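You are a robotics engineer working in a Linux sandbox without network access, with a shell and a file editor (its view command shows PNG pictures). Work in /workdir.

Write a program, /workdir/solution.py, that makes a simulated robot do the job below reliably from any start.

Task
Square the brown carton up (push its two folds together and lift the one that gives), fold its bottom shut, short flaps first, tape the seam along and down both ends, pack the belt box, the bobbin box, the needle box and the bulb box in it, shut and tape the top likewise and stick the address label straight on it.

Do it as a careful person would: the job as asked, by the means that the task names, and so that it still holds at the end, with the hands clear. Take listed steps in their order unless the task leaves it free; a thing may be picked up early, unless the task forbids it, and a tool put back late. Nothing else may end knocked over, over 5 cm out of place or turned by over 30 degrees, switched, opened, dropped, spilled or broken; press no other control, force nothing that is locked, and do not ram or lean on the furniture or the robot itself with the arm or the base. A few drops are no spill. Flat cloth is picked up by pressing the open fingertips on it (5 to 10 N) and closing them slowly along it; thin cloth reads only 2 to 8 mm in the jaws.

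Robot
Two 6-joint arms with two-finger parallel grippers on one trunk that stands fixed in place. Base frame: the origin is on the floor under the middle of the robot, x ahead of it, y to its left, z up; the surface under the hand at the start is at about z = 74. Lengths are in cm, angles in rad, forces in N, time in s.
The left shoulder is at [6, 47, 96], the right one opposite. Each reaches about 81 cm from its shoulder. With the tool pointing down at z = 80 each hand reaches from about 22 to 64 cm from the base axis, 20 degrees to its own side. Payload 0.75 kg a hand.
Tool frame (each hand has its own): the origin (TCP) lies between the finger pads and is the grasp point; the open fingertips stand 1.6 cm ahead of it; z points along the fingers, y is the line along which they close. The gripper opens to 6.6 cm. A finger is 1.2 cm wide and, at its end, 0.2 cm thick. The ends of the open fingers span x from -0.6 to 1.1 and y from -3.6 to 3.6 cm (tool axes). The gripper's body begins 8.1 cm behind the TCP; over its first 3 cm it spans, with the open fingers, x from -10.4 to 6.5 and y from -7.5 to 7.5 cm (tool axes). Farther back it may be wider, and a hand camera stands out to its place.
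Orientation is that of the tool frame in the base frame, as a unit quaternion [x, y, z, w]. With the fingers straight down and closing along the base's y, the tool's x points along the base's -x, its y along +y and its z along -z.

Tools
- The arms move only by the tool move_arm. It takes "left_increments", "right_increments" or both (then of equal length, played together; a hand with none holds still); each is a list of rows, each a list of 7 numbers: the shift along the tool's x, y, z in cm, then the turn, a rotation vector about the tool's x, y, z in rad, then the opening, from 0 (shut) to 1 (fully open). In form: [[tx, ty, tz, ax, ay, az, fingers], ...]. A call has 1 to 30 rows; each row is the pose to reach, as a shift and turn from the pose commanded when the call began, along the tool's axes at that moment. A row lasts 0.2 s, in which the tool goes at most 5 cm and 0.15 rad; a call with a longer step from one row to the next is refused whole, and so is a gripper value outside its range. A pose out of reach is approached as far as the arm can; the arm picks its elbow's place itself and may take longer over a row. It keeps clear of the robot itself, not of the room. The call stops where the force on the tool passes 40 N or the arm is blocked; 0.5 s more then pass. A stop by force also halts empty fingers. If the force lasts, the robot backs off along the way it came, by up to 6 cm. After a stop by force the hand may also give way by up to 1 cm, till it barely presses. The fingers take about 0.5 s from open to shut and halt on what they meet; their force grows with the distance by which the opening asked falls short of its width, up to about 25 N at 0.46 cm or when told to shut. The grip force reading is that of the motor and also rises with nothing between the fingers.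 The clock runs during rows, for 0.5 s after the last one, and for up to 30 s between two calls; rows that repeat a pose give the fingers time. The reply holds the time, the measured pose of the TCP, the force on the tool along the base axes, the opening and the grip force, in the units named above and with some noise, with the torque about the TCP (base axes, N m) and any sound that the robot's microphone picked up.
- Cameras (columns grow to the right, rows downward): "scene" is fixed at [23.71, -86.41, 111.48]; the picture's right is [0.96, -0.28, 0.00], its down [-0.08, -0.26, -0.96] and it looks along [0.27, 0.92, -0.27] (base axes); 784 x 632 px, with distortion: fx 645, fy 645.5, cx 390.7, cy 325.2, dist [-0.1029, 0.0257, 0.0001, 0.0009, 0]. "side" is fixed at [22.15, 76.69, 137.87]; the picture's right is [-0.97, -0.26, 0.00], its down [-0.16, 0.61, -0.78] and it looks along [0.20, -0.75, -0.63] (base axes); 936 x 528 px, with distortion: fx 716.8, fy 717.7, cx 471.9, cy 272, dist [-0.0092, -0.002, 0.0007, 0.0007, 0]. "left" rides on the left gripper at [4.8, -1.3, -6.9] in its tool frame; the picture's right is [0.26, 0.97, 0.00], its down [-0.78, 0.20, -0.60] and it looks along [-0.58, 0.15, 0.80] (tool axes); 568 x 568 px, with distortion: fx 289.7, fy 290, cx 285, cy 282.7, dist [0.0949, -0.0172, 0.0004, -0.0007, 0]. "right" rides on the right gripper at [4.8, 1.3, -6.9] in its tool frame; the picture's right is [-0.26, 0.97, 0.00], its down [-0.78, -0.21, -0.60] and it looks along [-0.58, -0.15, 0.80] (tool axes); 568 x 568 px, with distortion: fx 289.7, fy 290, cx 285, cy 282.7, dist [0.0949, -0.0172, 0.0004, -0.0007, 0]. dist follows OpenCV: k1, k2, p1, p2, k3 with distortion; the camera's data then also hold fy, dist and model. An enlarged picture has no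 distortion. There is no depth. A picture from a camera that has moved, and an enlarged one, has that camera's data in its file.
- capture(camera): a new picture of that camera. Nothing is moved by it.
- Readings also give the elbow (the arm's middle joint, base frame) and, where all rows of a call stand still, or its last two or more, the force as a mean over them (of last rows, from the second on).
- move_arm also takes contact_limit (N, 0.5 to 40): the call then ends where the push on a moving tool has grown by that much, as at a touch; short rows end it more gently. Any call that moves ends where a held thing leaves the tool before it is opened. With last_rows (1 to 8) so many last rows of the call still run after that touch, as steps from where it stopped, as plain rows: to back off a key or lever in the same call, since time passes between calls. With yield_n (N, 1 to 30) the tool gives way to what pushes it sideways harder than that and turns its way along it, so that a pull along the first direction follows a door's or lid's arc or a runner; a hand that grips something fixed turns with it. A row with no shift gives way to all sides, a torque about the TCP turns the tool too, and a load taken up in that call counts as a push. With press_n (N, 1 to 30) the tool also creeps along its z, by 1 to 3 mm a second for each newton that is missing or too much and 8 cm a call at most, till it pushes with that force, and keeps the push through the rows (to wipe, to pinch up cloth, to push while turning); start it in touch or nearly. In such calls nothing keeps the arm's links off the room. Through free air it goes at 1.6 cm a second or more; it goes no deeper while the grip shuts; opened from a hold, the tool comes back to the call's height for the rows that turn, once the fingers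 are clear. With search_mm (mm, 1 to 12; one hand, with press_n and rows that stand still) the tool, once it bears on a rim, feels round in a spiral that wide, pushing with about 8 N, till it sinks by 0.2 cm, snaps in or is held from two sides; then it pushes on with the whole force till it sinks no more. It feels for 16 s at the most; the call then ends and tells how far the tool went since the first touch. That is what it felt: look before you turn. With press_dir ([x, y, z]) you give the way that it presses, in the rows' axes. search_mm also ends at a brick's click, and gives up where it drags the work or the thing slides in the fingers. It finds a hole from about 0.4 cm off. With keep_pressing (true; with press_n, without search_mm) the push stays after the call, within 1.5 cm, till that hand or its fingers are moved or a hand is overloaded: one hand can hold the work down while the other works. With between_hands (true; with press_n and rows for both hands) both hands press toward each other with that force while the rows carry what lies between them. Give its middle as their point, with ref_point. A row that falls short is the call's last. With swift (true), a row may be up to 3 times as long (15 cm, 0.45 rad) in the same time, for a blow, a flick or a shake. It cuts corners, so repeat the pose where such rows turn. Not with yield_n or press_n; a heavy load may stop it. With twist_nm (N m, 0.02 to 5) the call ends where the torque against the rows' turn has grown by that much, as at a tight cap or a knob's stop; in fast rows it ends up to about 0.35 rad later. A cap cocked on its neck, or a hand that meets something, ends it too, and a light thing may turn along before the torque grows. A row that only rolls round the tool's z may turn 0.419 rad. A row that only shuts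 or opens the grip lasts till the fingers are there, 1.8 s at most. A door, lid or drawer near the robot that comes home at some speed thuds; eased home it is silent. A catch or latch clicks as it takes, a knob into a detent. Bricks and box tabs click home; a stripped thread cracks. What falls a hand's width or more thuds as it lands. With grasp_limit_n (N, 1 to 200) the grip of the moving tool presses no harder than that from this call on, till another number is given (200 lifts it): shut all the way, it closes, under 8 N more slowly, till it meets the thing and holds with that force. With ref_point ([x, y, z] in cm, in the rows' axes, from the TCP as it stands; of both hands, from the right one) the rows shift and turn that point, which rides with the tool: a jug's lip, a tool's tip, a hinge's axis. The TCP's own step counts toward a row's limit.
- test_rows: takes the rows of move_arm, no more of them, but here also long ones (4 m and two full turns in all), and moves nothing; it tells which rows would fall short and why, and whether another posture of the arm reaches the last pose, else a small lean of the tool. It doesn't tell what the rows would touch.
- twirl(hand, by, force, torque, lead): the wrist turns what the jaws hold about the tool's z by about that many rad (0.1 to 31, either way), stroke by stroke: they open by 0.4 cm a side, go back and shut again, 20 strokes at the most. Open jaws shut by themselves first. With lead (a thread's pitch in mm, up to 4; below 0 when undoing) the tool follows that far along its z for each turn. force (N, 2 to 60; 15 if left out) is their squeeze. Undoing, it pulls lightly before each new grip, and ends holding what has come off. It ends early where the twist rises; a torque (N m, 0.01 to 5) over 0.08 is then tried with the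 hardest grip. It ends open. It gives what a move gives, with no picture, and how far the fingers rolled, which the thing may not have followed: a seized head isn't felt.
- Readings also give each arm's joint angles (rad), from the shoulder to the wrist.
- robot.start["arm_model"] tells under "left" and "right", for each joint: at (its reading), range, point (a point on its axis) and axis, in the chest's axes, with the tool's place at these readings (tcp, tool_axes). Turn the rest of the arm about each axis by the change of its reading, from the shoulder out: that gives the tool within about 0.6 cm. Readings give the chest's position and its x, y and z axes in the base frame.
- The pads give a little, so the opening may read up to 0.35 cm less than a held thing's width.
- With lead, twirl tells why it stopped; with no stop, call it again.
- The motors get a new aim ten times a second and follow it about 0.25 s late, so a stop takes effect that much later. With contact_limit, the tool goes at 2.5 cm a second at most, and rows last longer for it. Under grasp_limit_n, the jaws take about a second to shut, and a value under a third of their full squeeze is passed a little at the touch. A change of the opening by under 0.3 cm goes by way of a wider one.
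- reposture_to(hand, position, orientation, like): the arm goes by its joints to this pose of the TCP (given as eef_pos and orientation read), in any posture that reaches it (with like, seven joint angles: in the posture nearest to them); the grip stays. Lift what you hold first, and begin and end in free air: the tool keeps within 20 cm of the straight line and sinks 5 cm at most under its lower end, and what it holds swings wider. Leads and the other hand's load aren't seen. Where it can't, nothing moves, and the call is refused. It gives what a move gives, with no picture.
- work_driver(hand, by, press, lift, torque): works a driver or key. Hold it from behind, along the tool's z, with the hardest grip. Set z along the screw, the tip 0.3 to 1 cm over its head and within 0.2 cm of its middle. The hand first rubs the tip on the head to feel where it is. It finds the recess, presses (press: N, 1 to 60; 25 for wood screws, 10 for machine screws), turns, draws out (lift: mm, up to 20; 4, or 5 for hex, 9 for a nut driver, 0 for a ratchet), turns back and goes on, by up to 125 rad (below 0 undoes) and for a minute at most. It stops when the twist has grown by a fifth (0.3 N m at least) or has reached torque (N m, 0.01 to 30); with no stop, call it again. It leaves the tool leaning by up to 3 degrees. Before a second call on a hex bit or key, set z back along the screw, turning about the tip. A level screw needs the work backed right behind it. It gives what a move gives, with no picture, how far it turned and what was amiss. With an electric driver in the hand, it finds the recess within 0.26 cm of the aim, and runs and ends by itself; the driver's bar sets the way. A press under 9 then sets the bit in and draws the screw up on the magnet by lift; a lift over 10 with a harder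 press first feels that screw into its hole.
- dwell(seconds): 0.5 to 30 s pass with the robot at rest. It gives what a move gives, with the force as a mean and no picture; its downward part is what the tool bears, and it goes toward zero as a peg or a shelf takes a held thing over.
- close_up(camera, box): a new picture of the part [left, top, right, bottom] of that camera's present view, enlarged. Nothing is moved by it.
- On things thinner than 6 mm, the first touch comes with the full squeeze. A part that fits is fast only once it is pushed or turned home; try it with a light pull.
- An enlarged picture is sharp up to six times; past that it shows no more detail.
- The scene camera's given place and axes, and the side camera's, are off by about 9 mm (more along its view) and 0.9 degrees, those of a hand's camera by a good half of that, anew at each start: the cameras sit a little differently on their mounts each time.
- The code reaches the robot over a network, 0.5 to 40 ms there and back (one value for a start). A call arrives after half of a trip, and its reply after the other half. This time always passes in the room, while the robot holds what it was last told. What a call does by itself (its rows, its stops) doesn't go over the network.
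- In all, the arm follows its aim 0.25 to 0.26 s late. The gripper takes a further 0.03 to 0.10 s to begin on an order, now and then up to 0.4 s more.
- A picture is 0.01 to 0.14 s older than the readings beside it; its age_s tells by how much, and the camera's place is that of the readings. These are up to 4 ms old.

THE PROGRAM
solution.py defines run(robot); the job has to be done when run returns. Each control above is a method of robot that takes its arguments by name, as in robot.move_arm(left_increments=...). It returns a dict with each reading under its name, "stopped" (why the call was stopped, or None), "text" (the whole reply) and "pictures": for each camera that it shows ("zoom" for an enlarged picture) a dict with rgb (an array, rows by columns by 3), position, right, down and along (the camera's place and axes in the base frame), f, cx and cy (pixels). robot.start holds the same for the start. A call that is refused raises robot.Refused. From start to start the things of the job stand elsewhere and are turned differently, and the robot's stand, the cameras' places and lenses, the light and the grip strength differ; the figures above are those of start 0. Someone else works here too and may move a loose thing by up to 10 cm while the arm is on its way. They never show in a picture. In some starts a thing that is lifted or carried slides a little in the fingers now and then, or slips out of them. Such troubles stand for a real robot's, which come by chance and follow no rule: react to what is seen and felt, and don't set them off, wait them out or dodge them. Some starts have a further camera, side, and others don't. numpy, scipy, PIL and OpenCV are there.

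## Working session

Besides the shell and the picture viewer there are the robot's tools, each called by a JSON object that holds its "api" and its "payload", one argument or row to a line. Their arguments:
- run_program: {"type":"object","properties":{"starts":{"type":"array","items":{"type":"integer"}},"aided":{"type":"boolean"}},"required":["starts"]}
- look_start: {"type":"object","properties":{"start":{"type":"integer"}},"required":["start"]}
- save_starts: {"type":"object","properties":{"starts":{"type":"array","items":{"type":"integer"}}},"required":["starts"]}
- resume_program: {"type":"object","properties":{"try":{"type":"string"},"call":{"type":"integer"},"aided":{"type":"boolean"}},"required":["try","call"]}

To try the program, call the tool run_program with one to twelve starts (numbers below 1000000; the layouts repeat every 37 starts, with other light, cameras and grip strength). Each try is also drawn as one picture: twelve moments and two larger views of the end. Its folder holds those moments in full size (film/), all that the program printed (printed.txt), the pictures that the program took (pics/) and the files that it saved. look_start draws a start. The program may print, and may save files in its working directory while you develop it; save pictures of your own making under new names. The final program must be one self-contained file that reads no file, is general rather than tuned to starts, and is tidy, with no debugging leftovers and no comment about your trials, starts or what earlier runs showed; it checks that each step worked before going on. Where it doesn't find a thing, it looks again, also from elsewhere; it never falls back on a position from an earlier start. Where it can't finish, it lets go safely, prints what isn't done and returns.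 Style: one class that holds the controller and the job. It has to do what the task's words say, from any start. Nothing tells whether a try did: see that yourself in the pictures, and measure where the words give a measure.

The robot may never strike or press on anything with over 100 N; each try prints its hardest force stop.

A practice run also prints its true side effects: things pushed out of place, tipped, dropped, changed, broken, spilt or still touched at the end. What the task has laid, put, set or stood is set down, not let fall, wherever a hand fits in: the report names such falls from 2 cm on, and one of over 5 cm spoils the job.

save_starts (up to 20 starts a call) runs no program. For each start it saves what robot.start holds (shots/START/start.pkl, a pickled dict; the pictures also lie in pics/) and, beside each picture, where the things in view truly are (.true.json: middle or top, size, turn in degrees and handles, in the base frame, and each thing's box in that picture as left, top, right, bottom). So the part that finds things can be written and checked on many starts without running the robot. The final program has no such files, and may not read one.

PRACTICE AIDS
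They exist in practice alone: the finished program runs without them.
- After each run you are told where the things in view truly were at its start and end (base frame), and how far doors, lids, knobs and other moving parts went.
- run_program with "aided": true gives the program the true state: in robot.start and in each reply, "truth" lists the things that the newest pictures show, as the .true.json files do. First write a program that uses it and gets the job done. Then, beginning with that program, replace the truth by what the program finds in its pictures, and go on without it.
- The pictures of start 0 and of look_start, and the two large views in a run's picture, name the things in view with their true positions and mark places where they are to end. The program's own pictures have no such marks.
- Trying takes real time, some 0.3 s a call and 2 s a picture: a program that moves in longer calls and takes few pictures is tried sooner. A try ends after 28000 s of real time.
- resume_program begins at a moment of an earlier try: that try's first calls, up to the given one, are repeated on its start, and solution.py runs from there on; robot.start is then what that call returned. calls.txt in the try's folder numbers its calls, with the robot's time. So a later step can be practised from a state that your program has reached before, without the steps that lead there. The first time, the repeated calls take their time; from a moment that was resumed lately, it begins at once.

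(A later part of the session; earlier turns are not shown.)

```bash
cd /workdir; ls; wc -l lib/*.py
```

```text
an1.py
an2.py
an3.py
an4.py
an5.py
an6.py
an7.py
camerr.py
dry.py
dryall.sh
layouts.py
lib
mont.py
pics
runs
shots
solution.py
start0
summ.py
tmp
    43 lib/base.py
   431 lib/core.py
    90 lib/ctl.py
   105 lib/dev.py
   160 lib/dj.py
    18 lib/dj_v1.py
   993 lib/job.py
    30 lib/job0.py
   175 lib/job_v1.py
   266 lib/job_v2.py
   850 lib/job_v3.py
   972 lib/job_v4.py
   400 lib/see.py
    26 lib/vis.py
  4559 total
```

```bash
cd /workdir; cat lib/core.py
```

```text
import re

import numpy as np
import cv2
from scipy.optimize import least_squares
from scipy.spatial.transform import Rotation

LEFT, RIGHT = HANDS = ("left", "right")
X, Y, Z = np.eye(3)
TABLE = 74.0
JOINTS = [0, 1, 3, 4, 5, 6]
UPPER_ARM, FOREARM, HAND_LENGTH, ELBOW_OFFSET = 30.594, 30.0, 19.975, 0.1974
TOOL_IN_WRIST = np.array([[0.0, 0, 1], [0, 1, 0], [-1, 0, 0]])
JOINT_FRICTION = np.array([4.0, 9.5, 8.5, 3.0, 3.0, 6.0]) / 1000
JOINT_SAG = np.array([0.0, 3.5, 2.8, 7.0, 0.7, -2.5]) / 1000
JOINT_STIFFNESS = np.array([70.0, 190, 160, 40, 55, 20])
MOST_GIVE = 5.1
TIP = 1.6
FULL_GAP = 6.6
FINGER_POINTS = 24
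rad = np.radians


class Stuck(Exception):
    pass


def unit(v):
    v = np.asarray(v, float)
    return v / np.linalg.norm(v)


def rot(v):
    return Rotation.from_rotvec(v).as_matrix()


def rotvec(R):
    return Rotation.from_matrix(R).as_rotvec()


def pose(p, R=None):
    T = np.eye(4)
    T[:3, 3] = p
    if R is not None:
        T[:3, :3] = R
    return T


def inv(T):
    return pose(-T[:3, :3].T @ T[:3, 3], T[:3, :3].T)


def apply(T, points):
    return np.asarray(points, float) @ T[:3, :3].T + T[:3, 3]


def shift(T, d):
    return pose(T[:3, 3] + d, T[:3, :3])


def turn_about(T, point, v):
    R = rot(v)
    return pose(point - R @ point, R) @ T


def axes(z, y):
    z = unit(z)
    y = unit(y - z * (z @ y))
    return np.c_[np.cross(y, z), y, z]


def blend(A, B, s):
    return pose(A[:3, 3] + (B[:3, 3] - A[:3, 3]) * s, A[:3, :3] @ rot(rotvec(A[:3, :3].T @ B[:3, :3]) * s))


def subdivided(way, parts):
    way, s = np.array(way), np.arange(parts)[:, None, None] / parts
    poses = np.r_[(way[:-1, None] * (1 - s) + way[1:, None] * s).reshape(-1, 4, 4), way[-1:]]
    u, _, v = np.linalg.svd(poses[:, :3, :3])
    poses[:, :3, :3] = u @ v
    return poses


def span(A, B, distance, angle):
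    """How far two poses are apart, in units of a distance or an angle, whichever is more."""
    return max(np.linalg.norm(B[:3, 3] - A[:3, 3]) / distance, np.linalg.norm(rotvec(A[:3, :3].T @ B[:3, :3])) / angle)


def camera_pose(picture):
    return pose(picture["position"], Rotation.from_matrix(np.c_[picture["right"], picture["down"], picture["along"]]).as_matrix())


def tip(p, R, side=0.0):
    """The tool pose that has the fingertips' middle, or a point `side` cm off it along y, at p."""
    return pose(np.asarray(p, float) - TIP * R[:, 2] - side * R[:, 1], R)


def spin(axis, angles):
    """Rotation matrices about a coordinate axis, one for each angle."""
    R = np.zeros(np.shape(angles) + (3, 3))
    i, j = (axis + 1) % 3, (axis + 2) % 3
    R[..., axis, axis] = 1
    R[..., i, i] = R[..., j, j] = np.cos(angles)
    R[..., j, i] = np.sin(angles)
    R[..., i, j] = -R[..., j, i]
    return R


def block(centre, size, R=None):
    return pose(centre, R), np.asarray(size, float) / 2


def grid(xs, ys, zs, radius=0.0):
    return [(x, y, z, radius) for x in xs for y in ys for z in zs]


def hand_spheres(opening):
    """Points with radii that outline the gripper, in the tool frame."""
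    gap = opening * FULL_GAP / 2
    spheres = []
    for back in (0.0, 1.5, 3.0, 5.0, 6.7):
        wide, inner, outer = 0.6 + 0.32 * back, gap + 0.1 * back, gap + 0.2 + 0.38 * back
        spheres += grid((-wide, wide), (-outer, -inner, inner, outer), (TIP - back,))
    spheres += grid((-2.5, 1.5), np.linspace(-7.5, 7.5, 7), (-7.1, -9.9))
    spheres += grid((4.0, 6.2), (-2.4, 0.0, 2.4), (-6.7, -8.9))
    spheres += grid((-11.0, -8.5, -6.0), (-2.7, 0.0, 2.7), (-9.1, -13.7))
    spheres += grid((0.0,), (0.0,), (-12.0, -15.0, -18.0, -20.0), 3.4)
    return np.array(spheres)


def block_distances(points, solids):
    """How far points are from each of some blocks, along the first axis of the result."""
    T, half = (np.array(part) for part in zip(*solids))
    d = np.abs((points.reshape(-1, 3) - T[:, None, :3, 3]) @ T[:, :3, :3]) - half[:, None]
    return (np.sqrt((np.maximum(d, 0) ** 2).sum(2)) + np.minimum(d.max(2), 0)).reshape(len(T), *points.shape[:-1])


class Arms:
    def __init__(self, robot):
        self.robot = robot
        self.last = robot.start
        chest = np.array(robot.start["chest position"])
        model = robot.start["arm_model"]
        self.shoulder = {h: chest + model[h]["point"][1] for h in HANDS}
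        self.sense = {h: np.sign(model[h]["axis"][0][2]) for h in HANDS}
        self.limits = np.array(model[LEFT]["range"])[JOINTS] + [0.02, -0.02]
        self.limits[4] = 0.2, 2.0
        self.limits[2, 0] = 0.4
        self.offset = {h: np.zeros(6) for h in HANDS}
        self.opening = {h: 1.0 for h in HANDS}
        self.load = {h: np.zeros((0, 4)) for h in HANDS}
        self.commanded, self.aim, self.drift, self.bias = {}, {}, {}, {}
        for h in HANDS:
            self.resync(h)
        self.mount = {h: inv(self.commanded[h]) @ camera_pose(robot.start["pictures"][h]) for h in HANDS}
        self.solids = {"table": block([70, 0, TABLE - 5], [94, 300, 10]),
                       "platform": block([-10, 0, 73.5], [57, 130, 20])}
        self.rng = np.random.default_rng(0)
        self.heard = []

    # ---- kinematics

    def chain(self, h, q):
        """Elbow, wrist, tool position and tool axes for joint angles q (any leading shape)."""
        q, s = np.asarray(q, float), self.sense[h]
        waist = spin(2, s * q[..., 0])
        elbow = self.shoulder[h] + UPPER_ARM * (waist @ spin(1, q[..., 1] + ELBOW_OFFSET))[..., 2]
        fore = waist @ spin(1, q[..., 1] + q[..., 2] - np.pi / 2)
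        wrist = elbow + FOREARM * fore[..., 0]
        R = fore @ spin(0, s * q[..., 3]) @ spin(1, q[..., 4]) @ spin(0, s * q[..., 5]) @ TOOL_IN_WRIST
        return elbow, wrist, wrist + HAND_LENGTH * R[..., 2], R

    def fk(self, h, q):
        return pose(*self.chain(h, q)[2:])

    def ik(self, h, T):
        """The joint angles that put the tool at the poses T, with the wrist bent forward; NaN where it is too far."""
        s, T = self.sense[h], np.asarray(T)
        x, y, z = np.moveaxis(T[..., :3, 3] - HAND_LENGTH * T[..., :3, 2] - self.shoulder[h], -1, 0)
        d = np.sqrt(x * x + y * y + z * z)
        d = np.where((d > 12) & (d < UPPER_ARM + FOREARM - 0.2), d, np.nan)
        q0 = s * np.arctan2(y, x)
        upper = np.arctan2(np.hypot(x, y), z) - np.arccos((UPPER_ARM ** 2 + d * d - FOREARM ** 2) / (2 * UPPER_ARM * d))
        bend = np.arccos((d * d - UPPER_ARM ** 2 - FOREARM ** 2) / (2 * UPPER_ARM * FOREARM))
        M = np.swapaxes(spin(2, s * q0) @ spin(1, upper + bend - np.pi / 2), -1, -2) @ T[..., :3, :3] @ TOOL_IN_WRIST.T
        Q = np.stack([q0, upper - ELBOW_OFFSET, bend + ELBOW_OFFSET, s * np.arctan2(M[..., 1, 0], -M[..., 2, 0]),
                      np.arccos(np.clip(M[..., 0, 0], -1, 1)), s * np.arctan2(M[..., 0, 1], M[..., 0, 2])], -1)
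        return (Q - self.offset[h] + np.pi) % (2 * np.pi) - np.pi + self.offset[h]

    def leeway(self, h, Q):
        """How far joint angles stay from their limits and from the stretched arm; negative if they are out of reach."""
        Q = Q - self.offset[h]
        return np.nan_to_num(np.minimum(Q - self.limits[:, 0], self.limits[:, 1] - Q).min(-1), nan=-1.0)

    def postures(self, h, T):
        q = self.ik(h, T)
        return [q] if self.leeway(h, q) > 0 else []

    def follow(self, h, poses, q=None, jump=0.7):
        """Joint angles along closely spaced poses, starting from q; None if the arm cannot follow them."""
        Q = self.ik(h, poses)
        if self.leeway(h, Q).min() > 0 and np.abs(np.diff(Q, axis=0, prepend=[Q[0] if q is None else q])).max() <= jump:
            return Q
        return None

    def loaded(self, h, T, force, point=(0, 0, TIP)):
        """The pose to aim at so that the soft arm, held at T by what it touches, pushes with this force at a tool point."""
        q = self.ik(h, T)
        if self.leeway(h, q) <= 0:
            raise Stuck(f"a pose is out of the {h} hand's reach")
        p, R = self.chain(h, q + np.r_[np.eye(6) * 1e-4, np.zeros((1, 6))])[2:]
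        lever = p + R @ np.array(point, float)
        give = (lever[:6] - lever[6]) / 1e-2 @ force / JOINT_STIFFNESS
        return self.fk(h, q + give / max(np.linalg.norm(give @ (p[:6] - p[6])) / 1e-4 / MOST_GIVE, 1))

    def within_reach(self, h, T, point):
        """The pose T, turned about a point just so far that the arm is not stretched."""
        wrist = T[:3, 3] - HAND_LENGTH * T[:3, 2]
        axis = unit(np.cross(wrist - point, self.shoulder[h] - wrist))
        return self.best([turn_about(T, point, axis * rad(a)) for a in range(13)], lambda T: self.leeway(h, self.ik(h, T)), enough=0.25)[0]

    def read_pose(self, h):
        return pose(self.last[h + "_eef_pos"], Rotation.from_quat(self.last[h + "_orientation"]).as_matrix())

    def joints(self, h):
        coarse, fine = np.array(self.last[h + "_joint angles"])[JOINTS], self.ik(h, self.read_pose(h))
        return (fine if np.abs(fine - coarse).max() < 0.03 else coarse) + self.offset[h]

    def at(self, h):
        return self.fk(h, self.joints(h))

    def goal(self, h):
        return self.fk(h, self.aim[h])

    def tip_at(self, h, side=0.0):
        return apply(self.at(h), [0, side, TIP])

    def gap(self, h):
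        return self.last[h + "_finger_gap"]

    def resync(self, h):
        self.commanded[h], self.aim[h] = self.read_pose(h), self.joints(h)
        self.drift[h], self.bias[h] = np.zeros(6), np.zeros(6)

    # ---- clearance

    def body(self, h, Q, opening=None, load=None):
        """Centres (poses x points x 3) and radii of the spheres that outline an arm and its load."""
        elbow, wrist, p, R = self.chain(h, np.atleast_2d(Q))
        spheres = np.r_[hand_spheres(self.opening[h] if opening is None else opening), self.load[h] if load is None else load]
        hand = p[:, None] + np.einsum("nij,kj->nki", R, spheres[:, :3])
        along = np.linspace(0, 0.85, 6)[None, :, None]
        arm = elbow[:, None] * (1 - along) + wrist[:, None] * along
        return np.concatenate([hand, arm], 1), np.r_[spheres[:, 3], np.full(6, 3.4)]

    def gaps(self, h, Q, ignore=(), opening=None, touch=(), solids=None, load=None):
        """The least distances to the solids and to the other arm, for each row of joint angles; the fingers may `touch` some."""
        points, radii = self.body(h, Q, opening, load)
        solids = {name: solid for name, solid in (solids or self.solids).items() if not name.startswith(ignore)}
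        distances = block_distances(points, solids.values()) - radii
        gaps = {name: d[:, FINGER_POINTS * name.startswith(touch):].min(1) for name, d in zip(solids, distances)}
        if "arm" not in ignore:
            there, sizes = self.body(HANDS[h == LEFT], self.aim[HANDS[h == LEFT]])
            d2 = (points ** 2).sum(2)[:, :, None] + (there ** 2).sum(2)[:, None] - 2 * points @ there.transpose(0, 2, 1)
            gaps["arm"] = (np.sqrt(np.maximum(d2, 0)) - radii[:, None] - sizes).min((1, 2)) - 1.0
        return gaps

    def clearance(self, h, Q, ignore=(), **options):
        return np.min(list(self.gaps(h, Q, ignore, **options).values()), 0)

    def rate(self, h, way, ignore=("arm",), **options):
        """How roomy a way through some poses is, in cm; nearness to the joints' limits counts like nearness to a solid."""
        Q = self.ik(h, subdivided(way, 4))
        leeway = self.leeway(h, Q).min()
        if leeway <= 0.03 or np.abs(np.diff(Q, axis=0)).max(initial=0) > 0.5:
            return -99.0
        return min(8 * leeway, self.clearance(h, Q[::4], ignore, **options).min())

    def best(self, options, *ratings, enough=1.5):
        """The option whose worst rating is highest, and that rating; of those with enough, the first."""
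        choice, highest = None, -np.inf
        for option in options:
            worst = enough
            for rating in ratings:
                if worst > highest:
                    worst = min(worst, rating(option))
            if worst > highest:
                choice, highest = option, worst
            if highest >= enough:
                break
        return choice, highest

    def plan(self, h, target, margin=2.0, ignore=()):
        """A path by the joints from the present aim to the target angles that keeps clear of everything."""
        start = self.aim[h]
        weights = np.array([55, 55, 40, 18, 22, 12.0])
        ends = self.clearance(h, [start, target], ignore)
        if ends[1] < -1.6:
            raise Stuck(f"there is no room for the {h} hand")

        def line(a, b):
            return np.linspace(a, b, int(np.linalg.norm((b - a) * weights) / 1.5) + 2)

        def free(a, b):
            Q = line(a, b)
            need = np.full(len(Q), margin)
            for end, gap in zip((start, target), ends):
                need = np.minimum(need, gap - 0.15 + 0.15 * np.linalg.norm((Q - end) * weights, axis=1))
            return np.all(self.clearance(h, Q, ignore) >= need)

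        def raised(q):
            T, options = self.fk(h, q), [[]]
            for d in (Z * 6, -T[:3, 2] * 6 + Z * 2, Z * 14, -T[:3, 2] * 8 + Z * 12, Z * 24 - X * 4):
                path = self.follow(h, [shift(T, d * s) for s in (0.25, 0.5, 0.75, 1)], q)
                if path is not None and free(q, path[-1]):
                    options.append([path[-1]])
            return options

        def length(nodes):
            return np.linalg.norm(np.diff(nodes, axis=0) * weights, axis=1).sum()

        if free(start, target):
            return [target]
        routes = [([start] + a, b + [target]) for a in raised(start) for b in raised(target)]
        for head, tail in sorted(routes, key=lambda r: length(r[0] + r[1])):
            if free(head[-1], tail[0]):
                return head[1:] + tail
        for attempt in range(250):
            head, tail = routes[self.rng.integers(len(routes))]
            via = (head[-1] + tail[0]) / 2 + self.rng.normal(size=6) * [0.3, 0.3, 0.3, 0.5, 0.5, 0.7] * (0.5 + attempt / 300)
            via = np.clip(via - [0, 0.2, 0, 0, 0, 0], *self.limits.T)
            if self.clearance(h, via, ignore)[0] > margin and free(head[-1], via) and free(via, tail[0]):
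                return head[1:] + [via] + tail
        if margin > 0.3:
            return self.plan(h, target, margin - 1, ignore)
        raise Stuck(f"no free way for the {h} hand")

    # ---- motion

    def call(self, name, **arguments):
        reply = getattr(self.robot, name)(**arguments)
        if "left_eef_pos" in reply:
            self.last = reply
            self.heard += [sound for line in re.findall(r"heard: (.*)", reply["text"]) for sound in line.split(", ")]
        return reply

    def motor_pose(self, h, q):
        """The pose to command so that the soft, rubbing joints come to the true angles q."""
        self.drift[h] = np.clip(self.drift[h] + (q - self.aim[h]) / 0.002, -1, 1)
        self.aim[h] = q
        return self.fk(h, q - self.offset[h] + JOINT_FRICTION * self.drift[h] - JOINT_SAG + self.bias[h])

    def play(self, paths, hold=0, **options):
        """Runs rows of true joint angles, for one hand or both."""
        rows = [{h: self.commanded[h] for h in paths}]
        for i in range(max(len(Q) for Q in paths.values()) + hold):
            before, after = rows[-1], {h: self.motor_pose(h, Q[min(i, len(Q) - 1)]) for h, Q in paths.items()}
            parts = int(max(span(before[h], after[h], 4.9, 0.147) for h in paths)) + 1
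            rows += [{h: blend(before[h], after[h], (k + 1) / parts) for h in paths} for k in range(parts)]
        for chunk in np.array_split(rows[1:], np.ceil((len(rows) - 1) / 30)):
            steps = {h: [inv(self.commanded[h]) @ row[h] for row in chunk] for h in paths}
            reply = self.call("move_arm", **options, **{
                h + "_increments": [[*map(float, S[:3, 3]), *map(float, rotvec(S[:3, :3])), float(self.opening[h])] for S in steps[h]]
                for h in paths})
            self.commanded.update(chunk[-1])
            if reply["stopped"]:
                for h in paths:
                    self.resync(h)
                raise Stuck(f"a move was stopped ({reply['stopped']})")

    def settle(self, *hands, within=0.15):
        """Takes out what is left of the tracking error of hands that stand in free air."""
        for attempt in range(3):
            astray = [h for h in hands if span(self.at(h), self.goal(h), within, 0.02) > 1]
            if not astray:
                return
            for h in astray:
                error = np.clip(self.aim[h] - self.joints(h), -0.04, 0.04)
                moves = np.abs(error) > 0.0015
                self.bias[h] = self.bias[h] + error * moves * np.where(error * self.drift[h] < 0, 0.5, 1.0)
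                self.drift[h] = np.where(moves, np.sign(error), self.drift[h])
            self.play({h: [self.aim[h]] for h in astray})

    def creep(self, h, *poses):
        """Goes on in short steps, each corrected by the tracking error of the one before."""
        for T in poses:
            self.bias[h] = self.bias[h] + np.clip(self.aim[h] - self.joints(h), -0.02, 0.02)
            self.move(**{h: T}, speed=3)

    def move(self, left=None, right=None, speed=8.0, turn=0.6, hold=0, grip=None, **options):
        """Moves the tools on straight lines through true poses; lists for both hands keep in step."""
        ways = {h: list(way) if isinstance(way, list) else [way] for h, way in zip(HANDS, (left, right)) if way is not None}
        for h, opening in (grip or {}).items():
            self.opening[h] = opening
            ways.setdefault(h, [self.goal(h)])
        legs = max(len(way) for way in ways.values())
        ways = {h: [self.goal(h)] + way + way[-1:] * (legs - len(way)) for h, way in ways.items()}
        rows = np.max([[span(a, b, speed, turn) / 0.2 for a, b in zip(way, way[1:])] for way in ways.values()], 0)
        marks = np.r_[0, np.cumsum(rows + 1e-6)]
        times = np.interp(np.linspace(0, marks[-1], int(np.ceil(marks[-1])) + 1)[1:], marks, np.arange(legs + 1))
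        for refinement in range(4):
            paths = {h: self.follow(h, [blend(way[i], way[i + 1], t - i) for t in times for i in [min(int(t), legs - 1)]], self.aim[h], 2.0)
                     for h, way in ways.items()}
            if any(Q is None for Q in paths.values()):
                raise Stuck("a hand cannot follow its way")
            jumps = np.max([np.abs(np.diff(np.r_[[self.aim[h]], Q], axis=0)).max(1) for h, Q in paths.items()], 0) > 0.3
            if not jumps.any():
                break
            times = np.sort(np.r_[times, ((np.r_[0, times[:-1]] + times) / 2)[jumps]])
        else:
            raise Stuck("a hand's way twists its wrist")
        self.play(paths, hold, **options)

    def travel(self, h, target, opening=None, margin=2.0, ignore=(), pace=1.0):
        """Goes through free air to a pose or to joint angles."""
        if np.shape(target) == (4, 4):
            options = self.postures(h, target)
            if not options:
                raise Stuck(f"a pose is out of the {h} hand's reach")
            target = min(options, key=lambda q: np.abs(q - self.aim[h]).sum())
        if opening is not None:
            self.opening[h] = opening
        nodes = [self.aim[h]] + self.plan(h, target, margin, ignore)
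        self.bias[h] = self.bias[h] * 0.5
        Q = np.concatenate([np.linspace(a, b, 60) for a, b in zip(nodes, nodes[1:])])
        p, R = self.chain(h, Q)[2:]
        turned = np.linalg.norm(rotvec(R[:-1].transpose(0, 2, 1) @ R[1:]), axis=1)
        cost = np.max([np.linalg.norm(np.diff(p, axis=0), axis=1) / 4.0, turned / 0.135, np.abs(np.diff(Q, axis=0)).max(1) / 0.2], 0)
        marks = np.r_[0, np.cumsum(cost / pace + 1e-9)]
        times = np.linspace(0, marks[-1], int(np.ceil(marks[-1])) + 1)[1:]
        self.play({h: np.array([np.interp(times, marks, column) for column in Q.T]).T})
```

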